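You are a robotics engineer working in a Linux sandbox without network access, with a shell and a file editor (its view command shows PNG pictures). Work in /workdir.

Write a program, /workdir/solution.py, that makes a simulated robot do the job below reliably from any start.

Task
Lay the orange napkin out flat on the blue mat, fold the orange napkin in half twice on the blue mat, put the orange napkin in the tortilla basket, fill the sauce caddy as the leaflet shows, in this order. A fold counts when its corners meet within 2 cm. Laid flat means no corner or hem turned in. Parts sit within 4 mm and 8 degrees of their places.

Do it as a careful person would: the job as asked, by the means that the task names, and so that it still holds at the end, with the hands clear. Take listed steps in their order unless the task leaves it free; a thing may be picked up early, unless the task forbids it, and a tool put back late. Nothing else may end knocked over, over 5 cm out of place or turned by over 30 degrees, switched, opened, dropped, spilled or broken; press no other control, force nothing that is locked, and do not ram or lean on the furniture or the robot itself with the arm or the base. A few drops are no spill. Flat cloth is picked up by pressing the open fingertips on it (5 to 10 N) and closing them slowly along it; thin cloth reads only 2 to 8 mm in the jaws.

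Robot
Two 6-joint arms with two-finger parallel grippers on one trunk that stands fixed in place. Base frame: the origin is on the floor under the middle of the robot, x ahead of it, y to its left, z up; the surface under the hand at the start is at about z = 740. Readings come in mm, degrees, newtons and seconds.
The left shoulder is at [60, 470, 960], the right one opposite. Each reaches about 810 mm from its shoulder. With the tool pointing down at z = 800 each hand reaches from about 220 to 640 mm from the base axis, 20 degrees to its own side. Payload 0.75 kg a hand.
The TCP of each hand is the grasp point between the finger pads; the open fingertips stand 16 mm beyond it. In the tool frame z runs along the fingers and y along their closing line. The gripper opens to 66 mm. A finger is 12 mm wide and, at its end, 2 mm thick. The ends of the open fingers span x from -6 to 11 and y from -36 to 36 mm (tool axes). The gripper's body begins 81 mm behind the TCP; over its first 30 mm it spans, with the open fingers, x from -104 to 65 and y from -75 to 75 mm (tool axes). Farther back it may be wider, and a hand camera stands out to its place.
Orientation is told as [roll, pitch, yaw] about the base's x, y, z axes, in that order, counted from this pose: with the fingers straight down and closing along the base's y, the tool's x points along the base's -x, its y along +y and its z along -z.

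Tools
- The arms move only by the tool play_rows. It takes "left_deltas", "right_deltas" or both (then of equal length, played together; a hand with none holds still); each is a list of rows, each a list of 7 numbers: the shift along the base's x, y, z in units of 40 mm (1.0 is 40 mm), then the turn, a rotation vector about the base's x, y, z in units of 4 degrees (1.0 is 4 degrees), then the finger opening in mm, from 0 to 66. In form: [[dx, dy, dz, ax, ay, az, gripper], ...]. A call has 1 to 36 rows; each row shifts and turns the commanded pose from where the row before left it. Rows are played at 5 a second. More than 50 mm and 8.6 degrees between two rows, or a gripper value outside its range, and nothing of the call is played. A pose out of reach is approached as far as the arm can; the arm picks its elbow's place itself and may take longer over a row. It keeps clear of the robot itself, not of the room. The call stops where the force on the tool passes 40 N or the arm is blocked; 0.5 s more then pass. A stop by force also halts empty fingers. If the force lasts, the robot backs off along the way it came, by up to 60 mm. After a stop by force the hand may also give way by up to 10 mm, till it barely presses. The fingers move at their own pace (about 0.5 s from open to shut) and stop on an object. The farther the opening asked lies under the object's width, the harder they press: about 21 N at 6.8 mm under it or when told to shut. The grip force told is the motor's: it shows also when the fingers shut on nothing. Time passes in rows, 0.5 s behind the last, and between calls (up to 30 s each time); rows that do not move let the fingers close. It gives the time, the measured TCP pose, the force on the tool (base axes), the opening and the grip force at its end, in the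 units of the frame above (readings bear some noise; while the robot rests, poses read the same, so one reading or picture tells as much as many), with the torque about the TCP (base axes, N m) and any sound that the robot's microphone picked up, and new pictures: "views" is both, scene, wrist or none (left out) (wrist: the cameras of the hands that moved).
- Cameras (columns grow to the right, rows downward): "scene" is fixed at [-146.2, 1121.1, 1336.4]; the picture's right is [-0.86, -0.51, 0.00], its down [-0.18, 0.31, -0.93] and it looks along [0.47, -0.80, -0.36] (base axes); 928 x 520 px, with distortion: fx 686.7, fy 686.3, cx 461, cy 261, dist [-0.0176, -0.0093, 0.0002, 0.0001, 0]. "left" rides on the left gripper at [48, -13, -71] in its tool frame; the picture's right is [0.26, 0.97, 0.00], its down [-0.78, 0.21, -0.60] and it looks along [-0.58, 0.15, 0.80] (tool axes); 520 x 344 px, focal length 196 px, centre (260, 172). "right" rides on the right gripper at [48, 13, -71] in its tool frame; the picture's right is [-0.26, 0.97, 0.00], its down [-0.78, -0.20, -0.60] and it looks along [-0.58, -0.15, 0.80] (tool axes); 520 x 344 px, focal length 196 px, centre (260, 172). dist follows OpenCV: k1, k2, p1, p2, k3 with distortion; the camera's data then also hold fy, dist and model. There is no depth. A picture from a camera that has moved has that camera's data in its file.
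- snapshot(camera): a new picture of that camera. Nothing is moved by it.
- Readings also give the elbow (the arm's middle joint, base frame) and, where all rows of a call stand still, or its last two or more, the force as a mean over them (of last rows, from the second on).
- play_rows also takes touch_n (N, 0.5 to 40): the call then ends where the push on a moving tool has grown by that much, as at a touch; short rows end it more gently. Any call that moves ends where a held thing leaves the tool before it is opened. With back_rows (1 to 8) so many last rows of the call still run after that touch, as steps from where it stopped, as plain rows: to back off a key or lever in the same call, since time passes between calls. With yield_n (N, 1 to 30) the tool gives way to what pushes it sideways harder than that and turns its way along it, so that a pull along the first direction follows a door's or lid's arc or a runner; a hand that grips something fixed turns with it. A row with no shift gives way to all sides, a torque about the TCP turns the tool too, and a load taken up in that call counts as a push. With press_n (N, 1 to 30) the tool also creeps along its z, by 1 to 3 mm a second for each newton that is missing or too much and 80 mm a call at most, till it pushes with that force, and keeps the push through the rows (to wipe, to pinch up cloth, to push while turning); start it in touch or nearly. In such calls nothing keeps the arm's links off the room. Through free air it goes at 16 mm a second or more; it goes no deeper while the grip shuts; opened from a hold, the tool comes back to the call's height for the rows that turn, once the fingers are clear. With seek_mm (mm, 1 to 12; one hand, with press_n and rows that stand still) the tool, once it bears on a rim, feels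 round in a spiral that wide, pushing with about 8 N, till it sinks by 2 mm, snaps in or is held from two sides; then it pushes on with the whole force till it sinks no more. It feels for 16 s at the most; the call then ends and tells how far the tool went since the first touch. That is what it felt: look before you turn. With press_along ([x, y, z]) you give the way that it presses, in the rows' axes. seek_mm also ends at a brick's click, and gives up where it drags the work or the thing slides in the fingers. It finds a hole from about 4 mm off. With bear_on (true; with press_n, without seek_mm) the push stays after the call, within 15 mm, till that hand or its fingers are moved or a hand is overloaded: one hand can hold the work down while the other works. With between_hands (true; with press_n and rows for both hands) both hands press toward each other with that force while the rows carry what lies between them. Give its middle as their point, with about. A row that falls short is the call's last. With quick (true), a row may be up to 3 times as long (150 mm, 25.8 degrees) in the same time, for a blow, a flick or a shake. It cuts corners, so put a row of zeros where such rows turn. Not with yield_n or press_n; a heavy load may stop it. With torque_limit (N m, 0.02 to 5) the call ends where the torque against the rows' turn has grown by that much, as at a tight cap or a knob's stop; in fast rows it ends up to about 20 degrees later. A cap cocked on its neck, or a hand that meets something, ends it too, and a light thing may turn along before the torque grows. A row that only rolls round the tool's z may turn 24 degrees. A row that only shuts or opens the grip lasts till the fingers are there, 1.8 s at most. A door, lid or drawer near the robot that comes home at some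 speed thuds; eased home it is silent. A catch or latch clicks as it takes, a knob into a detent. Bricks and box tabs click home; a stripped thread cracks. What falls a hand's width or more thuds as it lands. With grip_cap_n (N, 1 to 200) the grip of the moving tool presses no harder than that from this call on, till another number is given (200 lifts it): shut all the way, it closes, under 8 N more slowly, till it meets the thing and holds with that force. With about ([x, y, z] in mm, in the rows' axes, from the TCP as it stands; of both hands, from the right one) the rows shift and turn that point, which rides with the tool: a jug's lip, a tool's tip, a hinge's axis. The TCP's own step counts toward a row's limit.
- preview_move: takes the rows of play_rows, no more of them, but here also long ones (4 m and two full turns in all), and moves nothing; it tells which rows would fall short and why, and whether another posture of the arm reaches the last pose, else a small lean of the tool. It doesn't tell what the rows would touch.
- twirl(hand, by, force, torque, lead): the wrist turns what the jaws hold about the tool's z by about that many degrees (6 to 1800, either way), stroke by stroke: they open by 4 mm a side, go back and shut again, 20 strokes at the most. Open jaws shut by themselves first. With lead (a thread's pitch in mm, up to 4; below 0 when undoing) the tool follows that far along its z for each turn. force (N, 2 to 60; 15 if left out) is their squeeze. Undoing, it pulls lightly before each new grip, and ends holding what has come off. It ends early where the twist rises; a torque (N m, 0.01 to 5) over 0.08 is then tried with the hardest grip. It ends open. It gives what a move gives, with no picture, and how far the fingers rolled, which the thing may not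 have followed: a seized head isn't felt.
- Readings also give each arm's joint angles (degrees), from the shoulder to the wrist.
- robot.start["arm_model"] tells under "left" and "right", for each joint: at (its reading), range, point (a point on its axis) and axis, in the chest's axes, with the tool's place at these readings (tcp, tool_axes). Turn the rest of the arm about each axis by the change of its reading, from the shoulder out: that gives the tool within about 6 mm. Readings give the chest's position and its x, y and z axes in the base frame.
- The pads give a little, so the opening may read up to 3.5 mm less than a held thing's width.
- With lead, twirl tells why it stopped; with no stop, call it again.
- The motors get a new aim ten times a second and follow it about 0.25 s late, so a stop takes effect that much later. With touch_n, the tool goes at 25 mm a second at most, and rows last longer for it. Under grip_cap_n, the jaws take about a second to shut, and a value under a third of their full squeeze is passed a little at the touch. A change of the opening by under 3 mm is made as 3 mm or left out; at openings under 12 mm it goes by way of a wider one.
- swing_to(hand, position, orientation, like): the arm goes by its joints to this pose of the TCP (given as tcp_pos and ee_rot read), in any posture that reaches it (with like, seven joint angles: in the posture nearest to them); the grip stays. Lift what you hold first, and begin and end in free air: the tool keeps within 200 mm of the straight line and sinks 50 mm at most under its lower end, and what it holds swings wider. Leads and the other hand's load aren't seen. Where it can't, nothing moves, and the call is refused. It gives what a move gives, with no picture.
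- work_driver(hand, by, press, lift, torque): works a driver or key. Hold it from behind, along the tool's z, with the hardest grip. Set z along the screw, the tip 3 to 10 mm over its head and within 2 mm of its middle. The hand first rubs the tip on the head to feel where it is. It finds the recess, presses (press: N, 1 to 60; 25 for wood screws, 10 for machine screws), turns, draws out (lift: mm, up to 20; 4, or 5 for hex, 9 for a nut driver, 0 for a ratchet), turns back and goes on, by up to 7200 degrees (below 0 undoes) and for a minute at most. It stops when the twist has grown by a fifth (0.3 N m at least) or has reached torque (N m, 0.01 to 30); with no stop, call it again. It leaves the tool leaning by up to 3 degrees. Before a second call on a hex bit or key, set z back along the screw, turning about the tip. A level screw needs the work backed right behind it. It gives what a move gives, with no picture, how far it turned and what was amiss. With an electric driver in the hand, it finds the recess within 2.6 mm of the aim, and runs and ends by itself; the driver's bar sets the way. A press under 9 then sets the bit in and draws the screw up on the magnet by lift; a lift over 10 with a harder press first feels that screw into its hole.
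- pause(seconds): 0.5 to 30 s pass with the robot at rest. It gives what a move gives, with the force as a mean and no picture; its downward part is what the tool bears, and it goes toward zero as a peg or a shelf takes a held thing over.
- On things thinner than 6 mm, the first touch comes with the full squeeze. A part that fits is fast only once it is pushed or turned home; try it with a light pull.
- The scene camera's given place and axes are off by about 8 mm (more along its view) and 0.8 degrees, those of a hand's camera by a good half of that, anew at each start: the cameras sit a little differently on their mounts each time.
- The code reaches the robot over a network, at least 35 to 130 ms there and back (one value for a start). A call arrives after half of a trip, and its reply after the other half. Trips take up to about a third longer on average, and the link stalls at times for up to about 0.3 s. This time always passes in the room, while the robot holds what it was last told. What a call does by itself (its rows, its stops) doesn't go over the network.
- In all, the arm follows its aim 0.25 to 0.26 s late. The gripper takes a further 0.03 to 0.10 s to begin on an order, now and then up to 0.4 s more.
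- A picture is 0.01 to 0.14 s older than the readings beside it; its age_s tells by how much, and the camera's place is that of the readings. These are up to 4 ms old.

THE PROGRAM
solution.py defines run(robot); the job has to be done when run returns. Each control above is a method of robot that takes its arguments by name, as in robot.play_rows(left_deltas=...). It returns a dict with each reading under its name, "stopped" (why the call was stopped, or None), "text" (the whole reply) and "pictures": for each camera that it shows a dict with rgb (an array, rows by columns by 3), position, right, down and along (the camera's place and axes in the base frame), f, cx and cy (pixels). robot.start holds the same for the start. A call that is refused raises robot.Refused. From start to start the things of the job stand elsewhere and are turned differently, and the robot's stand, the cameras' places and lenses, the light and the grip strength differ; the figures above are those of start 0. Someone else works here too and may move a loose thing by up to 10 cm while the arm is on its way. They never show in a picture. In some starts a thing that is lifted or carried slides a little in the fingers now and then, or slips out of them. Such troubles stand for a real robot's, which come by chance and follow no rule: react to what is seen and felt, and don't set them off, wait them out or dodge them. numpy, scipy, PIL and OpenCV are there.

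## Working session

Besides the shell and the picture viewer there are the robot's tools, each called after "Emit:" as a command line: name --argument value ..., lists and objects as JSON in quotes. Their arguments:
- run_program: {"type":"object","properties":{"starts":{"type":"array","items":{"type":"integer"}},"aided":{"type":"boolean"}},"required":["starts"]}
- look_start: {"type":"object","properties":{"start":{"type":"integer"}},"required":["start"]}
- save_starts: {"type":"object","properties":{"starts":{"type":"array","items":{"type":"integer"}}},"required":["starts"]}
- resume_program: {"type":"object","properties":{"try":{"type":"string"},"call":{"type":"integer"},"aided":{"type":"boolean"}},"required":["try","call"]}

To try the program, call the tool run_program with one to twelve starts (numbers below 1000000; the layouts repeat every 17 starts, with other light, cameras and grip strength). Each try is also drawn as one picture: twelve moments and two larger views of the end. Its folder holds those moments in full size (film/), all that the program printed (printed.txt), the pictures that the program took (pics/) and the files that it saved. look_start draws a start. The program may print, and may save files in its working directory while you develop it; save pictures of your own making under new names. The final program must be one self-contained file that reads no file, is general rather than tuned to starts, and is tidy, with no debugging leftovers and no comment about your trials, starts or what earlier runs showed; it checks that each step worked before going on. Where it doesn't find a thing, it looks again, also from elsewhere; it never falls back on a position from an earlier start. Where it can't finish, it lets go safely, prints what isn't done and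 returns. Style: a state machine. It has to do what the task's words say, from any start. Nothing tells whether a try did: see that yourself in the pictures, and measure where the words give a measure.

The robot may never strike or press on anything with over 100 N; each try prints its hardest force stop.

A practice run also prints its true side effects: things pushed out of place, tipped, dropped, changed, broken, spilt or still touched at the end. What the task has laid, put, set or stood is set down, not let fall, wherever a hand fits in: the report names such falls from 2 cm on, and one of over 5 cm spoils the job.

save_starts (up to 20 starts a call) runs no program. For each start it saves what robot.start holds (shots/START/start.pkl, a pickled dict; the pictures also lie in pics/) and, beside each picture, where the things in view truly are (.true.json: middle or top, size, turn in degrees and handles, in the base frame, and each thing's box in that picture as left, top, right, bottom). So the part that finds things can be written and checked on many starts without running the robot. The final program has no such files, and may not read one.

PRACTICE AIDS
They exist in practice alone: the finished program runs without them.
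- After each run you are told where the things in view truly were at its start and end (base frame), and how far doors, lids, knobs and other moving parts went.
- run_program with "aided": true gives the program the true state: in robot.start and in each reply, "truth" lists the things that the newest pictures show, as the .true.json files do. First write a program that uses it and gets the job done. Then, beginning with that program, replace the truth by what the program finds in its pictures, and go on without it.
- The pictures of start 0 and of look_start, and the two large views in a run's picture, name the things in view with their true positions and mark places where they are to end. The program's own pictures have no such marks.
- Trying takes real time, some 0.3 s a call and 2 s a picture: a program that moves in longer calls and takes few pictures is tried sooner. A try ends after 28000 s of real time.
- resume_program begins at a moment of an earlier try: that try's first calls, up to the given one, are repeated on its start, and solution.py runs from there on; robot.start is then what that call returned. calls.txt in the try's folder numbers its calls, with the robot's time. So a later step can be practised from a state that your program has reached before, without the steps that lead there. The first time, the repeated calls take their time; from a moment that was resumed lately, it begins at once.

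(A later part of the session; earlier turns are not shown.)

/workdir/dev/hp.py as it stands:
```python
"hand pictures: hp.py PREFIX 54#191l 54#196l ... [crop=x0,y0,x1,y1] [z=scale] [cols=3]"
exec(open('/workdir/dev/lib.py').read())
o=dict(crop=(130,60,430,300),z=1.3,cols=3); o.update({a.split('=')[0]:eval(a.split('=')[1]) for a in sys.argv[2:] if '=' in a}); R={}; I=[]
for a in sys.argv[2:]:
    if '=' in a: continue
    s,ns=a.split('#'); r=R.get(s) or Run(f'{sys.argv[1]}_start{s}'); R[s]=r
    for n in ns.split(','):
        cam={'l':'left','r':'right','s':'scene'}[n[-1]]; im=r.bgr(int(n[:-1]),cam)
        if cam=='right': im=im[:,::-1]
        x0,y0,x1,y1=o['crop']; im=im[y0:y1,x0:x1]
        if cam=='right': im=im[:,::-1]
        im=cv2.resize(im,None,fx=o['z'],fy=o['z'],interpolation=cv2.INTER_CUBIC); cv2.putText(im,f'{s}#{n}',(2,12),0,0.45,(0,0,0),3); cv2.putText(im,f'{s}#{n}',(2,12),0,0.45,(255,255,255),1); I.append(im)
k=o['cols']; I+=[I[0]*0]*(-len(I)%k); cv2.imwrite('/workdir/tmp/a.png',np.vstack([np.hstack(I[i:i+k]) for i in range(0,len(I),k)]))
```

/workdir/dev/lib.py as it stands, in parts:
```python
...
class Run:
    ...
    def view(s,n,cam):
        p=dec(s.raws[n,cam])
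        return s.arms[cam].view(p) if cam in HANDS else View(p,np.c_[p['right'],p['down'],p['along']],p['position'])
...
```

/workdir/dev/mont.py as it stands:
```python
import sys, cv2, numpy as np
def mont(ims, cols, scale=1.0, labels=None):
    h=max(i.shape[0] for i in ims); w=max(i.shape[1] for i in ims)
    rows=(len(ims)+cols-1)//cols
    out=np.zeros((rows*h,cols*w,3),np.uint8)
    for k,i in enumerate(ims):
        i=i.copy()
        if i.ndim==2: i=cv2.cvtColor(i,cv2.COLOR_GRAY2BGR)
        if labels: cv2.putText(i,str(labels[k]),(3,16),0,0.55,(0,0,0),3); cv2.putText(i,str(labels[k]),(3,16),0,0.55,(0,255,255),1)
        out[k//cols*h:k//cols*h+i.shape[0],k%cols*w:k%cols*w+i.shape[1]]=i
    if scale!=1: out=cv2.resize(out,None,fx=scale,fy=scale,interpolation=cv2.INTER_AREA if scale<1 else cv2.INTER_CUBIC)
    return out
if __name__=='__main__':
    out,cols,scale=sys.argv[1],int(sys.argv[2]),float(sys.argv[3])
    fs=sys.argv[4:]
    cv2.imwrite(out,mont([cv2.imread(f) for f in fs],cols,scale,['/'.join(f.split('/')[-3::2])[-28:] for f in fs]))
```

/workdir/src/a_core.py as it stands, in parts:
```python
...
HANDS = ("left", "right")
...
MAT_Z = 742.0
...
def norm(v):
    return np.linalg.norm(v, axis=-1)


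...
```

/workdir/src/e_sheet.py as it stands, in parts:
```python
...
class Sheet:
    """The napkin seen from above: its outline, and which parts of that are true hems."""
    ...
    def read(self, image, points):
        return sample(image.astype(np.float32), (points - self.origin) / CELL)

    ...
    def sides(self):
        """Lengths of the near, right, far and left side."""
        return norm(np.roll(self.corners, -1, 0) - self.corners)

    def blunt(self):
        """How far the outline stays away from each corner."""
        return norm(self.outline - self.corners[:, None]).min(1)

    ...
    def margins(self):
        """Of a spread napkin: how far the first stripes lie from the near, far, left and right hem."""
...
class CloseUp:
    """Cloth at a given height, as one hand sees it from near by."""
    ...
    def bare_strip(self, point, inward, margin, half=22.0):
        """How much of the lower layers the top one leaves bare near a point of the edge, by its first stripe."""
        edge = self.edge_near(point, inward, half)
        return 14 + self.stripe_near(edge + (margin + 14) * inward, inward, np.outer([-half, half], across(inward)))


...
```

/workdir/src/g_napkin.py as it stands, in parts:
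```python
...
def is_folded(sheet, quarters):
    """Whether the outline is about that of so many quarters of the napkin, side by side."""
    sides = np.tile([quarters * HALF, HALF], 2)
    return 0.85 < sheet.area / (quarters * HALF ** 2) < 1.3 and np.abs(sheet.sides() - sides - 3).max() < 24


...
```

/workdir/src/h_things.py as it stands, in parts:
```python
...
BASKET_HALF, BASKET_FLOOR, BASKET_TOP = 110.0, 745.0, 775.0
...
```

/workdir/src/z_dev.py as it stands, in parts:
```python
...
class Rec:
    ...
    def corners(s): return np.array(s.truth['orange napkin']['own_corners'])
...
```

```bash
cd /workdir; cat dev/lib.py; cat dev/ev.py | head -30
```

```text
import glob, pickle, json, sys, os
for _f in sorted(glob.glob('/workdir/src/[a-y]_*.py')): exec(compile(open(_f).read(),_f,'exec'))
sys.path.insert(0,'/workdir/dev')
from mont import mont
np.set_printoptions(precision=1,suppress=True,linewidth=200)
def start_of(s): return pickle.load(open(f'/workdir/shots/{s}/start.pkl','rb'))
def truth(s):
    T={}
    for c in ['scene','left','right']:
        for t in json.load(open(f'/workdir/shots/{s%17}/pics/000_{c}.true.json'))['things']:
            T[t['name']+('T' if 'top' in t else '')]=t
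    return T
def read_log(d):
    f=open(glob.glob(f'/workdir/runs/{d}')[0]+'/log.pkl','rb'); L=[]
    while True:
        try: L.append(pickle.load(f))
        except Exception: return L
def dec(p): return dict(p,rgb=np.ascontiguousarray(cv2.imdecode(np.frombuffer(p['rgb'],np.uint8),1)[...,::-1]))
class Run:
    "replays a log: views[(call,cam)], marks"
    def __init__(s,d):
        s.dir=glob.glob(f'/workdir/runs/{d}')[0]; s.L=read_log(d); s.num=int(s.dir.split('start')[1].split('_')[0]); s.marks=[(n,k) for n,name,k,r in s.L if name=='mark']
        cal=[k for n,k in s.marks if '_arms' in k]
        st=s.L[0][3]
        if 'arm_model' not in st: st=start_of(s.num%17)
        s.arms={h:Arm(h,st) for h in HANDS}
        if cal:
            for h in HANDS: s.arms[h].errors=cal[-1]['_arms'][h]
            s.mat=cal[-1]['mat']
        s.raws={}; s.corners={}; s.replies={}; s.poses={}; c=None
        for n,name,k,r in s.L:
            if name=='mark': continue
            s.replies[n]=r
            if 'left_tcp_pos' in r:
                for a in s.arms.values(): a.note(r)
            s.poses[n]={h:a.pose() for h,a in s.arms.items()}
            for t in r.get('truth') or []:
                if 'napkin' in t['name']: c=np.array(t['own_corners'])
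            s.corners[n]=c
            for cam,p in r['pictures'].items(): s.raws[n,cam]=s.arms[cam].raw(p) if cam in HANDS else p
    def view(s,n,cam):
        p=dec(s.raws[n,cam])
        return s.arms[cam].view(p) if cam in HANDS else View(p,np.c_[p['right'],p['down'],p['along']],p['position'])
    def bgr(s,n,cam): return np.ascontiguousarray(dec(s.raws[n,cam])['rgb'][...,::-1])
    def at(s,name): return [n for n,k in s.marks if k['name']==name]
def topview(v,x0=200,x1=720,y0=-320,y1=280,res=1.5,z=744):
    X,Y=np.meshgrid(np.arange(x1,x0,-res),np.arange(y1,y0,-res),indexing='ij')
    px=v.project(np.stack([X,Y,np.full_like(X,z)],-1)).astype(np.float32)
    im=cv2.remap(np.ascontiguousarray(v.rgb[...,::-1]),px[...,0],px[...,1],cv2.INTER_LINEAR)
    return im,(lambda p:(int(round((y1-p[1])/res)),int(round((x1-p[0])/res))))
def draw_sheet(sh,views,corners=None,res=1.4,half=250,extra=None):
    c=sh.origin+ (sh.mask.shape[0]-1)*CELL/2
    acc=0;W=0
    X,Y=np.meshgrid(c[0]+np.arange(half,-half,-res),c[1]+np.arange(half,-half,-res),indexing="ij"); G=np.stack([X,Y,X*0+743.5],-1)
    for v in views:
        px=v.project(G); w=v.sees(px)*(norm(v.project(G+[1,0,0])-px)*norm(v.project(G+[0,1,0])-px))**4; px=px.astype(np.float32)
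        acc=acc+w[...,None]*cv2.remap(np.ascontiguousarray(v.rgb[...,::-1]),px[...,0],px[...,1],cv2.INTER_LINEAR); W=W+w
    im=(acc/(W[...,None]+1e-15)).astype(np.uint8); f=lambda p:(int(round((c[1]+half-p[1])/res)),int(round((c[0]+half-p[0])/res)))
    if sh.area:
        for p,h in zip(sh.outline,sh.hem): cv2.circle(im,f(p),1 if h else 0,(0,255,0) if h else (0,0,0),-1)
        for i in sh.tips: cv2.circle(im,f(sh.outline[i]),2,(255,255,0),-1)
    if corners is not None:
        for p in corners: cv2.circle(im,f(p),4,(0,0,255),1)
    for p in (extra if extra is not None else []): cv2.drawMarker(im,f(p),(255,0,255),cv2.MARKER_CROSS,12,2)
    return im
"compact event list of runs: ev.py PREFIX starts [fold|spread]"
import sys,re
mode=[a for a in sys.argv[2:] if not a.isdigit()]
for s in filter(str.isdigit,sys.argv[2:]):
    out=[]
    for l in open(f'/workdir/runs/{sys.argv[1]}_start{s}/dev.txt'):
        if not l.startswith('=='): continue
        w=l.split(); k=dict(x.split('=',1) for x in w[2:] if '=' in x); n=w[1]
        if n=='state': st=k['to']; call=k['n']; t=k['t']
        if n=='state' and st in('fold_once','fold_twice','put_away'): out.append(f"\n  {st}#{call}" if mode!=['spread'] else st[-4:])
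        if mode==['fold'] and st=='spread' or mode==['spread'] and st!='spread': continue
        P=re.search(r'P\[(.*?)\]',l); P=P.group(1).split(',') if P else ['?']*6
        if n in('look','inbasket'):
            out.append(f"[{int(call)+3}:{float(k['area']):.0f}"+({'check_halved':f' h{P[0]},{P[1]}','check_folded':f' q{P[5]}','check_basket':f' b{P[5]}'}.get(st,''))+(' bl'+','.join('%.0f'%x for x in eval(k['blunt'])) if st=='spread' and float(k['area'])>88 else '')+']')
        if n=='pinch': out.append(k['s']+k['k']+('+' if eval(k['w'].replace('np.float64',''))[2]>0.4 else '-'))
        if n=='two': out.append('hem%.0f/%.0f'%(float(k['hem']),float(k['psi'])))
        if n=='taut': out.append('T%.0f'%float(k['span']))
        if n in('slip','lost','untaken','blocked','one'): out.append(n.upper())
        if n=='mid2': out.append('bare%s,w%s'%(k.get('bare'),k['w']))
        if n=='strips': out.append('strips'+str([round(x) for x in eval(k['mm'])]).replace(' ',''))
        if n=='skim': out.append('SK'+''.join(a+b for a,b in k.items()))
        if n in('ridge','took'): out.append(n+k['w']+k['off'])
        if n=='op': out.append('op'+k['op'])
        if n=='revary': out.append('rv'+k['deep'])
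        if n=='landed': out.append('L'+k['s']+'%.0f,%.0f'%tuple(eval(k['miss'])))
        if n=='nudged': out.append('N'+''.join(k.values()).replace('.0',''))
    print('---',s,' '.join(out).replace('lE+ rE+','EE').replace('lN+ rN+','NN'))
```

```bash
cd /workdir; cat src/h_things.py
```

```text
# ---------------------------------------------------------------- finding the caddy

PLATE_Z = 768.0      # top of the caddy's plate
SEAT_Z = 746.0       # floor of its holes
HOLE_RADIUS = 19.3
# Holes in the leaflet's order: the back row from left to right, then the front row.
HOLES = np.array([[u, v] for v in (27.5, -34.5) for u in (-66.0, 0.0, 66.0)])
BOARD = np.array([[u, 60.0, 795 - max(abs(u) - 45, 0) / 5] for u in np.linspace(-90, 90, 13)])


def plane(low, high, z):
    """A level grid of points, indexed by y and x."""
    xs, ys = (np.arange(a, b, CELL) for a, b in zip(low, high))
    return np.stack(np.meshgrid(xs, ys, [z]), -1)[:, :, 0]


def colours(image, pixels):
    return np.stack([sample(image[..., c], pixels) for c in range(3)], -1)


def ring(inner, outer):
    """A kernel that averages over a ring."""
    steps = CELL * np.arange(-int(outer / CELL), int(outer / CELL) + 1)
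    radius = np.hypot(*np.meshgrid(steps, steps))
    kernel = ((radius >= inner) & (radius <= outer)).astype(np.float32)
    return kernel / kernel.sum()


def is_wood(image):
    red, green, blue = np.moveaxis(image, -1, 0)
    return (red > 1.12 * green) & (green > 0.95 * blue) & (red < 2.6 * green)


def placed(frame, points):
    """Points given in a frame (x, y, turn), in the base frame; heights stay."""
    points = np.array(points, float)
    points[..., :2] = frame[:2] + points[..., :2] @ turn2(frame[2]).T
    return points


def find_caddy(views, empty):
    """The caddy's x, y and turn, found by its empty holes and its back board, or None."""
    grid = plane((250, -720), (820, -180), PLATE_Z)
    holes = np.zeros(grid.shape[:2], np.float32)
    for view in views:
        pixels = view.project(grid)
        top = colours(balanced(view), pixels)
        light = np.log(top[..., 0] + 5)
        wood = cv2.filter2D((is_wood(top) & view.sees(pixels)).astype(np.float32), -1, ring(22, 28))
        depth = cv2.filter2D(light, -1, ring(22, 28)) - cv2.filter2D(light, -1, ring(0, 17))
        holes = np.maximum(holes, np.clip(depth, 0, 0.8) * np.clip(2.5 * wood - 1.2, 0, 1))
    found = []
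    for angle in np.arange(0, 360, 2.0):
        score = sum(np.roll(holes, -np.round(turn2(angle) @ hole / CELL).astype(int), (1, 0))
                    for hole in HOLES[empty])
        best = np.unravel_index(score.argmax(), score.shape)
        found.append((score[best] / len(empty), np.r_[grid[best][:2], angle]))
    best = max(score for score, _ in found)
    if best < 0.15:
        return None

    def board_seen(caddy):
        shares = [is_wood(colours(balanced(view), pixels))[view.sees(pixels)]
                  for view in views for pixels in [view.project(placed(caddy, BOARD))]]
        return np.concatenate(shares + [[0.5]]).mean()

    return max((entry for entry in found if entry[0] > 0.85 * best),
               key=lambda entry: entry[0] / best + board_seen(entry[1]))[1]


def rim_points(view, centre, reach):
    """Points seen on the rim of a hole near this centre, with their outward directions."""
    outward = along(np.arange(0, 360, 7.5)).T
    steps = np.arange(-reach - 2, reach + 2.1, 0.25)
    lines = centre + (HOLE_RADIUS + steps)[:, None] * outward[:, None]
    pixels = view.project(np.dstack([lines, np.full(lines.shape[:2], PLATE_Z)]))
    colour = gaussian_filter1d(colours(balanced(view), pixels), 2, axis=1)
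    rise = colour[:, 6:, 0] - colour[:, :-6, 0]
    peak = rise[:, 5:-5].argmax(1) + 8
    rays = np.arange(len(outward))
    inside, outside = colour[rays, peak - 8], colour[rays, peak + 8]
    good = (view.sees(pixels[rays, peak - 8]) & view.sees(pixels[rays, peak + 8]) & is_wood(outside)
            & (inside.max(1) < 0.8 * outside[:, 0]))
    return lines[rays, peak][good]


def fit_caddy(views, caddy, empty):
    """The caddy's place made exact on the rims of its empty holes, and how many points agree."""
    for reach in (7, 3):
        rims = [(number, point) for number in empty for view in views
                for point in rim_points(view, placed(caddy, HOLES[number]), reach)]
        if len(rims) < 10:
            return caddy, 0
        numbers, points = map(np.array, zip(*rims))
        fit = least_squares(
            lambda frame: np.r_[norm(points - placed(frame, HOLES[numbers])) - HOLE_RADIUS,
                                0.05 * (frame - caddy) * [1, 1, 10]],
            caddy, loss="cauchy", f_scale=0.6)
        caddy = fit.x
    return caddy, int((np.abs(fit.fun[:-3]) < 1).sum())


# ---------------------------------------------------------------- finding bottles and shakers

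# Profiles as (radius, height) from the foot up.
BOTTLE = np.array([[17, 0], [18, 1.5], [18, 70], [8.9, 92], [8.9, 107], [10.4, 108], [10.4, 122]])
SHAKER = np.array([[17, 0], [18, 1.5], [17.8, 62.5], [14.2, 65], [8, 67.5]])
RADIUS = 18.0
GRIP_HEIGHT = 58.0    # where a standing thing is gripped
WAIST = 42.0          # where a lying one is
# In the leaflet's order, each with the colour of its top.
CRUETS = {"red bottle": "red", "green bottle": "green", "yellow bottle": "yellow",
          "salt shaker": "metal", "pepper shaker": "metal", "chili shaker": "metal"}


MERITS = []  # dev
def profile_of(colour):
    return SHAKER if colour == "metal" else BOTTLE


def relative_colours(view):
    """The picture's colours, with the table's green as 1."""
    image = cv2.GaussianBlur(balanced(view), (0, 0), 0.6) + 1
    table = is_table(image) & (view.free > 0)
    return image / (np.median(image[table, 1]) if table.sum() > 500 else 150.0)


def painted(view, colour):
    """Which pixels have that colour; a glaring top may show it only faintly."""
    red, green, blue = np.moveaxis(relative_colours(view), -1, 0)
    if colour == "metal":
        grey = np.minimum(red, blue) / np.maximum(np.maximum(red, blue), green)
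        return np.float32(((grey > 0.86) | (view.rgb.min(2) > 235)) & (green > 0.6))
    full, faint = {
        "red": ((red > 1.7 * green) & (red > 1.7 * blue), (red > 1.25 * green) & (red > 1.25 * blue)),
        "green": ((blue < 0.58 * green) & (red < 0.84 * green), (blue < 0.68 * green) & (red < 0.84 * green)),
        "yellow": ((blue < 0.62 * green) & (red > 0.88 * green) & (red < 1.5 * green),
                   (blue < 0.93 * green) & (red > 0.88 * green) & (red < 1.1 * green))}[colour]
    return np.float32(full | faint & (np.maximum(red, green) > 1.15) & maximum_filter(full, 25))


def likeness(views, colour, places, floor=TABLE_Z):
    """How much each place looks like a bottle of that colour, or like a metal top standing free."""
    circles = ((13, 65), (29, 60)) if colour == "metal" else ((7, 122), (14, 76))
    sums = np.zeros((2, 2) + places.shape[:-1])
    for view in views:
        paint = painted(view, colour)
        for part, (radius, height) in enumerate(circles):
            for angle in range(0, 360, 40):
                flat = places + radius * along(angle)
                pixels = view.project(np.dstack([flat, np.full(flat.shape[:2], floor + height)]))
                seen = view.sees(pixels)
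                sums[part] += seen * sample(paint, pixels), seen
    top, below = sums[:, 0] / (sums[:, 1] + 1)
    return gaussian_filter(top * (1 - below if colour == "metal" else below), 0.8)


def shaker_looks(view, place):
    """How much a shaker, seen at a slant, is like the salt, the pepper and the chili."""
    toward = bearing(view.position[:2] - place)
    points = [at(place + 18 * along(toward + angle), TABLE_Z + height)
              for angle in range(-45, 46, 15) for height in range(24, 50, 4)]
    red, green, blue = np.median(colours(relative_colours(view), view.project(points)), 0)
    return np.array([min(red, 1.2) - 0.65, 0.65 - max(red, blue), np.log(blue / red) - 0.35])


def edge_score(view, profile, frames, below=np.inf):
    """How well the picture's edges follow a thing's outline, for each (axes, foot) near the first."""
    heights = np.unique(np.r_[profile[:, 1], np.arange(0, profile[-1, 1], 4)])
    radii = np.interp(heights, profile[:, 1], profile[:, 0])
    circle = along(np.arange(0, 360, 7.5)).T
    surface = np.dstack([radii[:, None, None] * circle, np.repeat(heights[:, None], len(circle), 1)])
    axes, feet = frames
    rings = view.project(feet[0] + surface @ axes[0].T)
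    shape = np.zeros(2 * np.array(view.rgb.shape[:2]), np.uint8)
    for lower, upper in zip(rings, rings[1:]):
        hull = cv2.convexHull(np.int32(np.clip(np.vstack([lower, upper]), -999, 1999) * 16))
        cv2.fillConvexPoly(shape, hull, 1, shift=3)
    contours = cv2.findContours(shape, cv2.RETR_EXTERNAL, cv2.CHAIN_APPROX_NONE)[0]
    if not contours:
        return np.zeros(len(feet))
    outline = gaussian_filter1d(max(contours, key=len)[:, 0] / 2, 2, axis=0, mode="wrap")
    normals = across((np.roll(outline, -3, 0) - np.roll(outline, 3, 0)).T).T
    keep = np.flatnonzero(view.sees(outline) & view.shows(outline, 4))
    keep = keep[::len(keep) // 200 + 1]
    if len(keep) < 15:
        return np.zeros(len(feet))
    outline, normals = outline[keep], normals[keep] / (norm(normals[keep])[:, None] + 1e-9)
    points = surface.reshape(-1, 3)[norm(rings.reshape(-1, 1, 2) - outline).argmin(0)]
    points, outline, normals = (part[points[:, 2] <= below] for part in (points, outline, normals))
    pixels = view.project(feet[:, None] + points @ axes.transpose(0, 2, 1))
    pixels += outline - pixels[0]
    image = smooth(view.rgb, 0.7)
    outer, inner = colours(image, pixels + normals), colours(image, pixels - normals)
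    contrast = norm(outer - inner) / (norm(outer + inner) / 2 + 60)
    return (contrast / (contrast + 0.15)).sum(1) / max(len(points), 1)


def fit_outline(views, profile, frames_for, start, spans, below=np.inf):
    """Search ever more finely for the numbers whose frames fit the outline best; gives the score too."""
    best, spans = np.array(start, float), np.array(spans, float)
    steps = np.array(sorted(itertools.product(np.linspace(-1, 1, 11), repeat=len(best)), key=norm))
    for scale in (1, 0.4, 0.12):
        tries = best + scale * spans * steps
        scores = [edge_score(view, profile, frames_for(tries), below) for view in views]
        scores = np.sum(scores, 0) / max(np.count_nonzero(np.max(scores, 1)), 1)
        best = tries[scores.argmax()]
    return best, scores.max()


def standing(places):
    return np.tile(np.eye(3), (len(places), 1, 1)), np.c_[places, np.full(len(places), TABLE_Z)]


def lying(places):
    """Frames of things on their sides; a place is the x and y of the waist, and the top's bearing."""
    axes = np.array([turn([0, 0, angle]) @ turn([0, 90, 0]) for angle in places[:, 2]])
    return axes, np.c_[places[:, :2], np.full(len(places), TABLE_Z + RADIUS)] - WAIST * axes[..., 2]


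def find_standing(views, colour, count, low, high, vacant=lambda places: 1, least=0.1):
    """Places in the vacant part of that window where things with such a top stand."""
    places = plane(low, high, 0)[::2, ::2, :2]
    score, found = likeness(views, colour, places) * vacant(places), []
    while len(found) < count + 2 and score.max() > 0.2:
        place = places[np.unravel_index(score.argmax(), score.shape)]
        place, fit = fit_outline(views, profile_of(colour), standing, place, [7, 7])
        found.append((fit * score.max(), place))
        score[norm(places - place) < 34] = 0
    if count == 3 or high[0] - low[0] > 100: MERITS.append([round(100 * m) for m, _ in found])  # dev
    return [place for merit, place in sorted(found, key=lambda entry: -entry[0])[:count] if merit > least]


def stands_in(views, colour, hole):
    return likeness(views, colour, plane(hole - 10, hole + 11, 0)[..., :2], SEAT_Z).max() > 0.3


def find_lying(views, colour, mat, low, high, vacant):
    """The place of a thing with such a top that lies on its side in that window, or None."""
    profile, grid = profile_of(colour), plane(np.subtract(low, 90), np.add(high, 90), TABLE_Z + 22)
    sums = np.zeros((3,) + grid.shape[:2], np.float32)
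    for view in views:
        pixels = view.project(grid)
        paint, top = sample(painted(view, colour), pixels), colours(balanced(view), pixels)
        bare = np.where(mat_distance(grid[..., :2], mat) < 5, is_mat(top), False) | is_table(top)
        sums += view.sees(pixels) * np.array([paint, bare * (1 - paint), np.ones_like(paint)])
    paint, bare = sums[:2] / (sums[2] + 0.1)
    wanted = vacant(grid[..., :2]) * np.all((grid[..., :2] >= low) & (grid[..., :2] <= high), -1)
    steps, found = CELL * np.arange(-43, 44), []
    for angle in range(0, 360, 10):
        height, side = np.moveaxis(np.dstack(np.meshgrid(steps, steps)) @ turn2(angle) + [WAIST, 0], -1, 0)
        beyond = np.abs(side) - np.interp(height, profile[:, 1], profile[:, 0], left=-99, right=-99)
        parts = ((paint, (beyond < 0) & (height > 0.8 * profile[-1, 1])), (1 - bare, beyond < -2),
                 *((bare, (np.abs(beyond - 9) < 5) & (way * side > 0)) for way in (-1, 1)))
        score = wanted * np.prod([cv2.filter2D(image, -1, np.float32(part / part.sum()))
                                  for image, part in parts], 0)
        best = np.unravel_index(score.argmax(), score.shape)
        found.append((score[best], *grid[best][:2], angle))
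    note('lying', best=np.array(max(found)) * [100, 1, 1, 1])  # dev
    if max(found)[0] < 0.17:
        return None
    return fit_outline(views, profile, lying, max(found)[1:], [6, 6, 12])[0]


def skin(profile, toward):
    """Rows of points, from the foot up, on the side of an upright thing that faces that way."""
    heights = np.arange(6, profile[-1, 1], 1.5)
    radii, ways = np.interp(heights, profile[:, 1], profile[:, 0]), along(toward + np.arange(-45, 46, 7.5)).T
    return np.dstack([radii[:, None, None] * ways, np.repeat(heights[:, None], len(ways), 1)])


def markings(view, points):
    """How the colour changes from row to row of these points, as one vector of length 1."""
    pixels = view.project(points)
    shade = np.log(colours(smooth(view.rgb, 0.7), pixels) + 15)
    return unit((np.tanh(4 * (shade[2:] - shade[:-2])) * view.shows(pixels[1:-1], 2)[..., None]).ravel())


# ---------------------------------------------------------------- finding the leaflet and the basket

BASKET_HALF, BASKET_FLOOR, BASKET_TOP = 110.0, 745.0, 775.0


def find_leaflet(views, mat):
    """The right end of the leaflet's foot and its direction, or None."""
    grid = plane((mat[0] + MAT_HALF[0] - 50, -580), (mat[0] + 440, 200), TABLE_Z)
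    votes = np.zeros((2,) + grid.shape[:2])
    for view in views:
        pixels = view.project(grid)
        colour = colours(relative_colours(view), pixels)
        paper = (colour.min(-1) > 0.86 * colour.max(-1)) & (colour[..., 1] > 0.9)
        votes += view.sees(pixels) * np.array([paper | (colour.min(-1) > 1.2), is_table(100 * colour)])
    paper = cv2.morphologyEx(np.uint8((votes[0] > 0) & (votes[1] == 0)), cv2.MORPH_OPEN, np.ones((2, 2)))
    pieces = cv2.findContours(cv2.dilate(paper, np.ones((3, 3))), cv2.RETR_EXTERNAL, cv2.CHAIN_APPROX_NONE)[0]
    pieces = [piece for piece in pieces if len(piece) > 180]
    if not pieces:
        return None
    points = grid[0, 0, :2] + CELL * np.vstack(pieces)[:, 0]
    lines = []
    for angle in np.arange(65, 116, 1.0):
        depths, sides = turn2(90 - angle) @ points.T
        lines.append((np.sum(depths < depths.min() + 7), angle, depths.min(), sides[depths < depths.min() + 30].min()))
    count, angle, *end = max(lines)
    return (turn2(angle - 90) @ end, along(angle)) if count > 50 else None


def find_basket(views):
    """The basket's x, y and turn, by the square of straw that it makes on the table; or None."""
    grid = plane((130, 90), (800, 620), BASKET_TOP)[::2, ::2]
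    votes, seen = np.zeros((2,) + grid.shape[:2])
    for view in views:
        pixels = view.project(grid)
        colour = colours(balanced(view), pixels)
        red, green, blue = np.moveaxis(colour, -1, 0)
        straw = (green - blue > 0.45 * (red - blue)) & (green > 1.15 * blue) & (red > 1.05 * green)
        votes += view.sees(pixels) * (1.0 * straw - (is_table(colour) | is_mat(colour)))
        seen += view.sees(pixels)
    votes, found = np.float32(votes / np.maximum(seen, 1)), []
    steps = 2 * CELL * np.arange(-48, 49)
    for angle in np.arange(-45, 45, 3.0):
        beyond = np.abs(np.dstack(np.meshgrid(steps, steps)) @ turn2(angle)).max(-1) - BASKET_HALF
        kernel = np.float32((beyond < 0) * (0.25 + (beyond > -20)) - (np.abs(beyond - 10) < 10))
        score = cv2.filter2D(votes, -1, kernel / np.abs(kernel).sum(), borderType=cv2.BORDER_CONSTANT)
        best = np.unravel_index(score.argmax(), score.shape)
        found.append((score[best], *grid[best][:2], angle))
    return np.array(max(found)[1:]) if max(found)[0] > 0.45 else None


def basket_posts(basket):
    """Rows of x, y, radius and top that cover the basket's rim."""
    steps = np.linspace(-1, 1, 15)
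    rim = [(BASKET_HALF - 5) * np.array(point) for step in steps
           for point in ((step, 1), (step, -1), (1, step), (-1, step))]
    return [[x, y, 6, BASKET_TOP] for x, y in placed(basket, rim)]
```

```bash
cd /workdir; cat > dev/t74.py <<'E'
"neatness measures against the truth"
exec(open('/workdir/dev/lib.py').read())
note=lambda *a,**k:None
for d in sorted(glob.glob('/workdir/runs/054_start*')+glob.glob('/workdir/runs/057_start*')):
    if 'put_away' not in open(d+'/dev.txt').read() and 'check_folded' not in open(d+'/dev.txt').read(): continue
    r=Run(d.split('/')[-1]); mg=None; bk=None
    for n,k in r.marks:
        V=lambda:[r.view(*x) for x in r.raws if n-1<=x[0]<=n and x[1] in HANDS]
        if k['name']=='look' and k['st']=='spread': last=n
        if k['name']=='state' and k['to']=='fold_once': mg=Sheet([r.view(*x) for x in r.raws if last-1<=x[0]<=last and x[1] in HANDS],r.mat,r.mat).margins()
        if k['name']=='basket': bk=k['at']
        if k['name']=='look' and k['st']=='check_folded' or k['name']=='inbasket':
            inb=k['name']=='inbasket'; v=V(); z=BASKET_FLOOR+6 if inb else MAT_Z+6
            sh=Sheet(v,r.mat,bk,180,z) if inb else Sheet(v,r.mat,r.mat)
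            if not sh.area or not is_folded(sh,1): continue
            c=r.corners[n]; P=norm(c[:,None,:2]-c[:,:2]).max(); D=norm(c[:,None]-c).max(); away,right=sh.axes; q=sh.corners[1]
            cu=CloseUp(v[-1],z+2)
            a=cu.bare_strip(q-45*right,away,mg['far']); b=cu.bare_strip(q+45*away,-right,mg['right'])
            a2=cu.bare_strip(q-105*right,away,mg['far']); b2=cu.bare_strip(q+105*away,-right,mg['right'])
            o=np.argsort(c[:,2]); loc=((c[o,:2]-q)@np.c_[away,-right]).round().astype(int).tolist()
            print(d[-12:],n,'B' if inb else 'M','P%.0f D%.0f'%(P,D),'sides',(sh.sides()).round().astype(int),'bl%.0f'%sh.blunt()[1],'strips %.0f %.0f | %.0f %.0f'%(a,b,a2,b2),str(loc).replace(' ',''))
E
python3 dev/t74.py; python3 dev/hp.py 054 88#319r,321r,331r,332r,333r,365r,367r,369r,372r crop=0,0,520,344 z=1 2>&1 | tail -3; sed -n '476,502p;550,563p' runs/054_start88/dev.txt | cut -c1-130
```

```text
/054_start81 248 M P36 D37 sides [151 163 140 165] bl5 strips 32 11 | 2 6 [[32,21],[7,9],[-2,7],[27,13]]
/054_start81 363 M P21 D22 sides [148 153 152 151] bl6 strips -6 6 | -2 6 [[5,11],[3,26],[2,5],[5,12]]
/054_start81 375 B P29 D30 sides [155 159 146 165] bl8 strips 20 19 | 34 12 [[8,8],[10,2],[0,29],[12,9]]
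/054_start82 202 M P20 D21 sides [149 153 145 155] bl9 strips 2 2 | 1 1 [[-7,14],[0,3],[7,0],[-5,9]]
/054_start82 214 B P20 D20 sides [152 158 149 150] bl7 strips 6 8 | -0 4 [[6,1],[-7,10],[13,10],[-1,5]]
/054_start83 180 M P18 D20 sides [149 153 144 149] bl5 strips 19 3 | 18 4 [[-3,12],[8,-2],[-2,3],[7,2]]
/054_start83 194 B P14 D17 sides [156 150 149 148] bl6 strips 13 6 | 17 5 [[-5,14],[-2,5],[3,2],[1,13]]
/054_start84 337 M P26 D28 sides [155 155 147 147] bl10 strips 32 8 | 34 7 [[10,4],[9,6],[5,30],[4,9]]
/054_start84 349 B P28 D30 sides [152 154 150 144] bl13 strips -2 18 | -4 30 [[16,-3],[12,11],[15,1],[-1,19]]
/054_start85 214 M P50 D50 sides [145 172 145 165] bl5 strips 3 29 | 2 2 [[4,8],[43,-15],[17,15],[-4,2]]
/054_start86 360 M P29 D40 sides [149 157 148 149] bl7 strips 24 10 | 20 17 [[5,24],[-4,6],[20,15],[24,12]]
/054_start86 374 B P34 D40 sides [158 158 152 145] bl5 strips 22 16 | 16 17 [[-4,19],[-6,2],[21,23],[20,24]]
/054_start87 154 M P61 D61 sides [137 170 133 163] bl8 strips -2 8 | 31 8 [[14,4],[57,29],[-1,9],[44,9]]
/054_start88 218 M P44 D44 sides [153 155 151 151] bl7 strips -6 6 | -4 6 [[31,37],[4,2],[8,5],[3,6]]
/054_start88 230 B P41 D41 sides [157 161 150 151] bl11 strips 24 24 | 30 10 [[35,28],[-6,33],[13,2],[10,5]]
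057_start101 222 M P17 D17 sides [152 152 155 150] bl3 strips 14 6 | 12 6 [[-4,5],[10,7],[3,21],[2,5]]
057_start101 236 B P9 D9 sides [146 150 144 149] bl3 strips 14 2 | 12 2 [[5,4],[10,3],[1,1],[7,2]]
057_start102 178 M P10 D13 sides [150 152 147 149] bl6 strips 31 9 | 32 5 [[6,4],[2,2],[-4,5],[-2,-2]]
057_start102 190 B P23 D24 sides [150 152 142 145] bl6 strips -1 20 | 33 8 [[-1,2],[-5,10],[5,25],[4,3]]
/057_start93 182 M P19 D20 sides [150 150 152 151] bl6 strips -6 4 | 34 6 [[16,21],[7,7],[5,5],[12,6]]
/057_start93 196 B P24 D25 sides [154 170 158 147] bl11 strips 32 22 | 28 12 [[27,16],[16,3],[15,3],[8,26]]
/057_start96 235 M P11 D14 sides [150 151 151 151] bl6 strips 33 6 | 31 6 [[3,8],[5,14],[5,5],[3,3]]
/057_start96 249 B P4 D10 sides [146 148 147 144] bl2 strips 31 2 | 29 6 [[3,3],[3,-1],[5,0],[3,1]]
/057_start99 219 M P9 D11 sides [149 155 147 152] bl6 strips -2 6 | -4 6 [[-5,6],[0,-2],[-1,0],[2,4]]
/057_start99 231 B P26 D26 sides [150 166 143 156] bl2 strips 10 8 | 0 7 [[-7,5],[9,7],[14,21],[1,8]]
                                                        ~~~~~^^^^^^^^^^^^^^^^^
  File "<string>", line 44, in bgr
KeyError: (332, 'right')
== pre k=saltshaker d=[-0.6,0.6] 
313 play_ w1 t 522.2   r [ 321 -414  811] [  0 -19 -56] F[1 1 2] w57.9 C [[329,268,756],[346,298,750],[305,295,753],[326,271,761]]
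314 play_ w2 t 524.3   r [ 320 -416  800] [  0 -19 -55] F[1 0 5] w34.9 C [[329,268,756],[346,298,750],[305,295,753],[326,271,761]]
315 snaps w2 t None {'camera': 'right'}  C [[329,268,756],[346,298,750],[305,295,753],[326,271,761]] 0.27 
== gripped w=34.9 offset=[20.6,-0.0,41.5] 
316 play_ w8 t 529.1   r [ 627 -349  956] [  4 -18 -72] F[-9 -2 -4] w34.9 C [[329,268,756],[346,298,750],[305,295,753],[326,271,76
317 snaps w1 t None {'camera': 'right'}  C [[329,268,756],[346,298,750],[305,295,753],[326,271,761]] 0.27 
== slide d=0 best=83.1 zero=83.1 
== sight d=[-0.8,2.5,0.0] n=19 
318 play_ w4 t 531.3   r [ 549 -358  960] [  0 -18 -71] F[ 6  2 -1] w34.9 C [[329,268,756],[346,298,750],[305,295,753],[326,271,76
319 snaps w1 t None {'camera': 'right'}  C [[329,268,756],[346,298,750],[305,295,753],[326,271,761]] 0.27 
== slide d=0 best=89.5 zero=89.5 
== sight d=[-0.5,2.6,0.0] n=15 
320 play_ w5 t 534.4   r [ 319 -410  958] [  0 -18 -54] F[ 3  1 -1] w34.9 C [[329,268,756],[346,298,750],[305,295,753],[326,271,76
321 snaps w1 t None {'camera': 'right'}  C [[329,268,756],[346,298,750],[305,295,753],[326,271,761]] 0.27 
== slide d=2 best=74.9 zero=36.8 
322 play_ w4 t 537.0   r [ 319 -415  815] [  0 -19 -56] F[0 1 2] w34.9 C [[329,268,756],[346,298,750],[305,295,753],[326,271,761]]
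323 play_ w2 t 538.0   r [ 319 -416  812] [  0 -19 -56] F[0 1 1] w34.9 C [[329,268,756],[346,298,750],[305,295,753],[326,271,761]]
324 play_ w2 t 538.9   r [ 319 -416  806] [  0 -19 -56] F[0 0 1] w34.9 C [[329,268,756],[346,298,750],[305,295,753],[326,271,761]]
325 play_ w2 t 539.9   r [ 319 -416  802] [  0 -19 -56] F[1 0 1] w34.9 C [[329,268,756],[346,298,750],[305,295,753],[326,271,761]]
326 play_ w2 t 540.9   r [ 319 -417  801] [  0 -19 -56] F[-4  0 12] w34.9 C [[329,268,756],[346,298,750],[305,295,753],[326,271,76
327 play_ w2 t 542.0   r [ 320 -417  800] [  0 -19 -56] F[-7 -1 24] w34.9 C [[329,268,756],[346,298,750],[305,295,753],[326,271,76
== sunk z=739.4 lags=[0.0,-1.2,-0.1,2.1,3.0] 
328 play_ w3 t 545.0   r [ 318 -412  911] [  0 -18 -55] F[-1 -1 -3] w57.9 C [[329,268,756],[346,298,750],[305,295,753],[326,271,76
   miss {'r': [-0.4, 1.8, -6.2]}
== state to=take_stock n=328 t=545.0 
329 play_ w1 t 546.0   l [ 343  329 1026] [  1  -3 -64] F[-3  2 -2] w66.0 C [[329,268,756],[346,298,750],[305,295,753],[326,271,76
== state to=take_stock n=362 t=600.1 
363 play_ w1 t 601.1   l [ 342  331 1026] [  1  -3 -64] F[ 3 -2  0] w66.0 C [[329,268,756],[346,298,750],[305,295,753],[326,271,76
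364 play_ w2 t 603.9   r [ 498 -449 1065] [ 3 -9 -3] F[-5  1 -2] w65.8 C [[329,268,756],[346,298,750],[305,295,753],[326,271,761]]
365 snaps w1 t None {'camera': 'right'}  C [[329,268,756],[346,298,750],[305,295,753],[326,271,761]] 0.27 
366 play_ w2 t 606.0   r [ 424 -486 1086] [ 2 13 -1] F[-5  1 -4] w65.8 C [[329,268,756],[346,298,750],[305,295,753],[326,271,761]]
367 snaps w1 t None {'camera': 'right'}  C [[329,268,756],[346,298,750],[305,295,753],[326,271,761]] 0.27 
368 play_ w2 t 608.3   r [ 276 -486 1084] [ 2 16 -2] F[3 1 2] w65.8 C [[329,268,756],[346,298,750],[305,295,753],[326,271,761]] 0.
369 snaps w1 t None {'camera': 'right'}  C [[329,268,756],[346,298,750],[305,295,753],[326,271,761]] 0.27 
370 play_ w3 t 612.0   r [ 407 -597 1071] [ 0 12 88] F[-3  1 -2] w65.8 C [[329,268,756],[346,298,750],[305,295,753],[326,271,761]]
371 snaps w1 t None {'camera': 'right'}  C [[329,268,756],[346,298,750],[305,295,753],[326,271,761]] 0.27 
372 play_ w3 t 615.6   r [ 364 -349 1074] [ 2 14 -2] F[-4 -2 -3] w65.8 C [[329,268,756],[346,298,750],[305,295,753],[326,271,761]]
373 snaps w1 t None {'camera': 'right'}  C [[329,268,756],[346,298,750],[305,295,753],[326,271,761]] 0.27 
== stock caddy=[556.7,-352.7,158.8] places={'pep':[327.0,-325.0],'chi':[320.0,-411.0]} leaflet=[688.1,-331.1] merits=[[34,26,31,2,
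== state to=fill n=373 t=615.6 
```

```bash
cd /workdir; sed -i "s/mg\['far'\]/mg['near']/g" dev/t74.py; python3 dev/t74.py | cut -c1-85; python3 dev/hp.py 054 88#317r,319r,365r,367r,371r,373r crop=0,0,520,344 z=1
```

```text
/054_start81 248 M P36 D37 sides [151 163 140 165] bl5 strips 23 11 | 27 6 [[32,21],[
/054_start81 363 M P21 D22 sides [148 153 152 151] bl6 strips 6 6 | 9 6 [[5,11],[3,26
/054_start81 375 B P29 D30 sides [155 159 146 165] bl8 strips 32 19 | 6 12 [[8,8],[10
/054_start82 202 M P20 D21 sides [149 153 145 155] bl9 strips 12 2 | 12 1 [[-7,14],[0
/054_start82 214 B P20 D20 sides [152 158 149 150] bl7 strips 16 8 | 10 4 [[6,1],[-7,
/054_start83 180 M P18 D20 sides [149 153 144 149] bl5 strips 8 3 | 8 4 [[-3,12],[8,-
/054_start83 194 B P14 D17 sides [156 150 149 148] bl6 strips 2 6 | 6 5 [[-5,14],[-2,
/054_start84 337 M P26 D28 sides [155 155 147 147] bl10 strips 4 8 | 4 7 [[10,4],[9,6
/054_start84 349 B P28 D30 sides [152 154 150 144] bl13 strips 9 18 | 6 30 [[16,-3],[
/054_start85 214 M P50 D50 sides [145 172 145 165] bl5 strips -4 29 | 31 2 [[4,8],[43
/054_start86 360 M P29 D40 sides [149 157 148 149] bl7 strips 13 10 | 10 17 [[5,24],[
/054_start86 374 B P34 D40 sides [158 158 152 145] bl5 strips 12 16 | 6 17 [[-4,19],[
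/054_start87 154 M P61 D61 sides [137 170 133 163] bl8 strips 10 8 | 11 8 [[14,4],[57
/054_start88 218 M P44 D44 sides [153 155 151 151] bl7 strips 8 6 | 8 6 [[31,37],[4,2
/054_start88 230 B P41 D41 sides [157 161 150 151] bl11 strips -4 24 | 4 10 [[35,28],
057_start101 222 M P17 D17 sides [152 152 155 150] bl3 strips 4 6 | 2 6 [[-4,5],[10,7
057_start101 236 B P9 D9 sides [146 150 144 149] bl3 strips 3 2 | 2 2 [[5,4],[10,3],[
057_start102 178 M P10 D13 sides [150 152 147 149] bl6 strips 2 9 | 4 5 [[6,4],[2,2],
057_start102 190 B P23 D24 sides [150 152 142 145] bl6 strips 10 20 | 4 8 [[-1,2],[-5
/057_start93 182 M P19 D20 sides [150 150 152 151] bl6 strips 4 4 | 4 6 [[16,21],[7,7
/057_start93 196 B P24 D25 sides [154 170 158 147] bl11 strips 3 22 | 2 12 [[27,16],[
/057_start96 235 M P11 D14 sides [150 151 151 151] bl6 strips 4 6 | 2 6 [[3,8],[5,14]
/057_start96 249 B P4 D10 sides [146 148 147 144] bl2 strips 4 2 | 3 6 [[3,3],[3,-1],
/057_start99 219 M P9 D11 sides [149 155 147 152] bl6 strips 9 6 | 7 6 [[-5,6],[0,-2]
/057_start99 231 B P26 D26 sides [150 166 143 156] bl2 strips 20 8 | 10 7 [[-7,5],[9,
```

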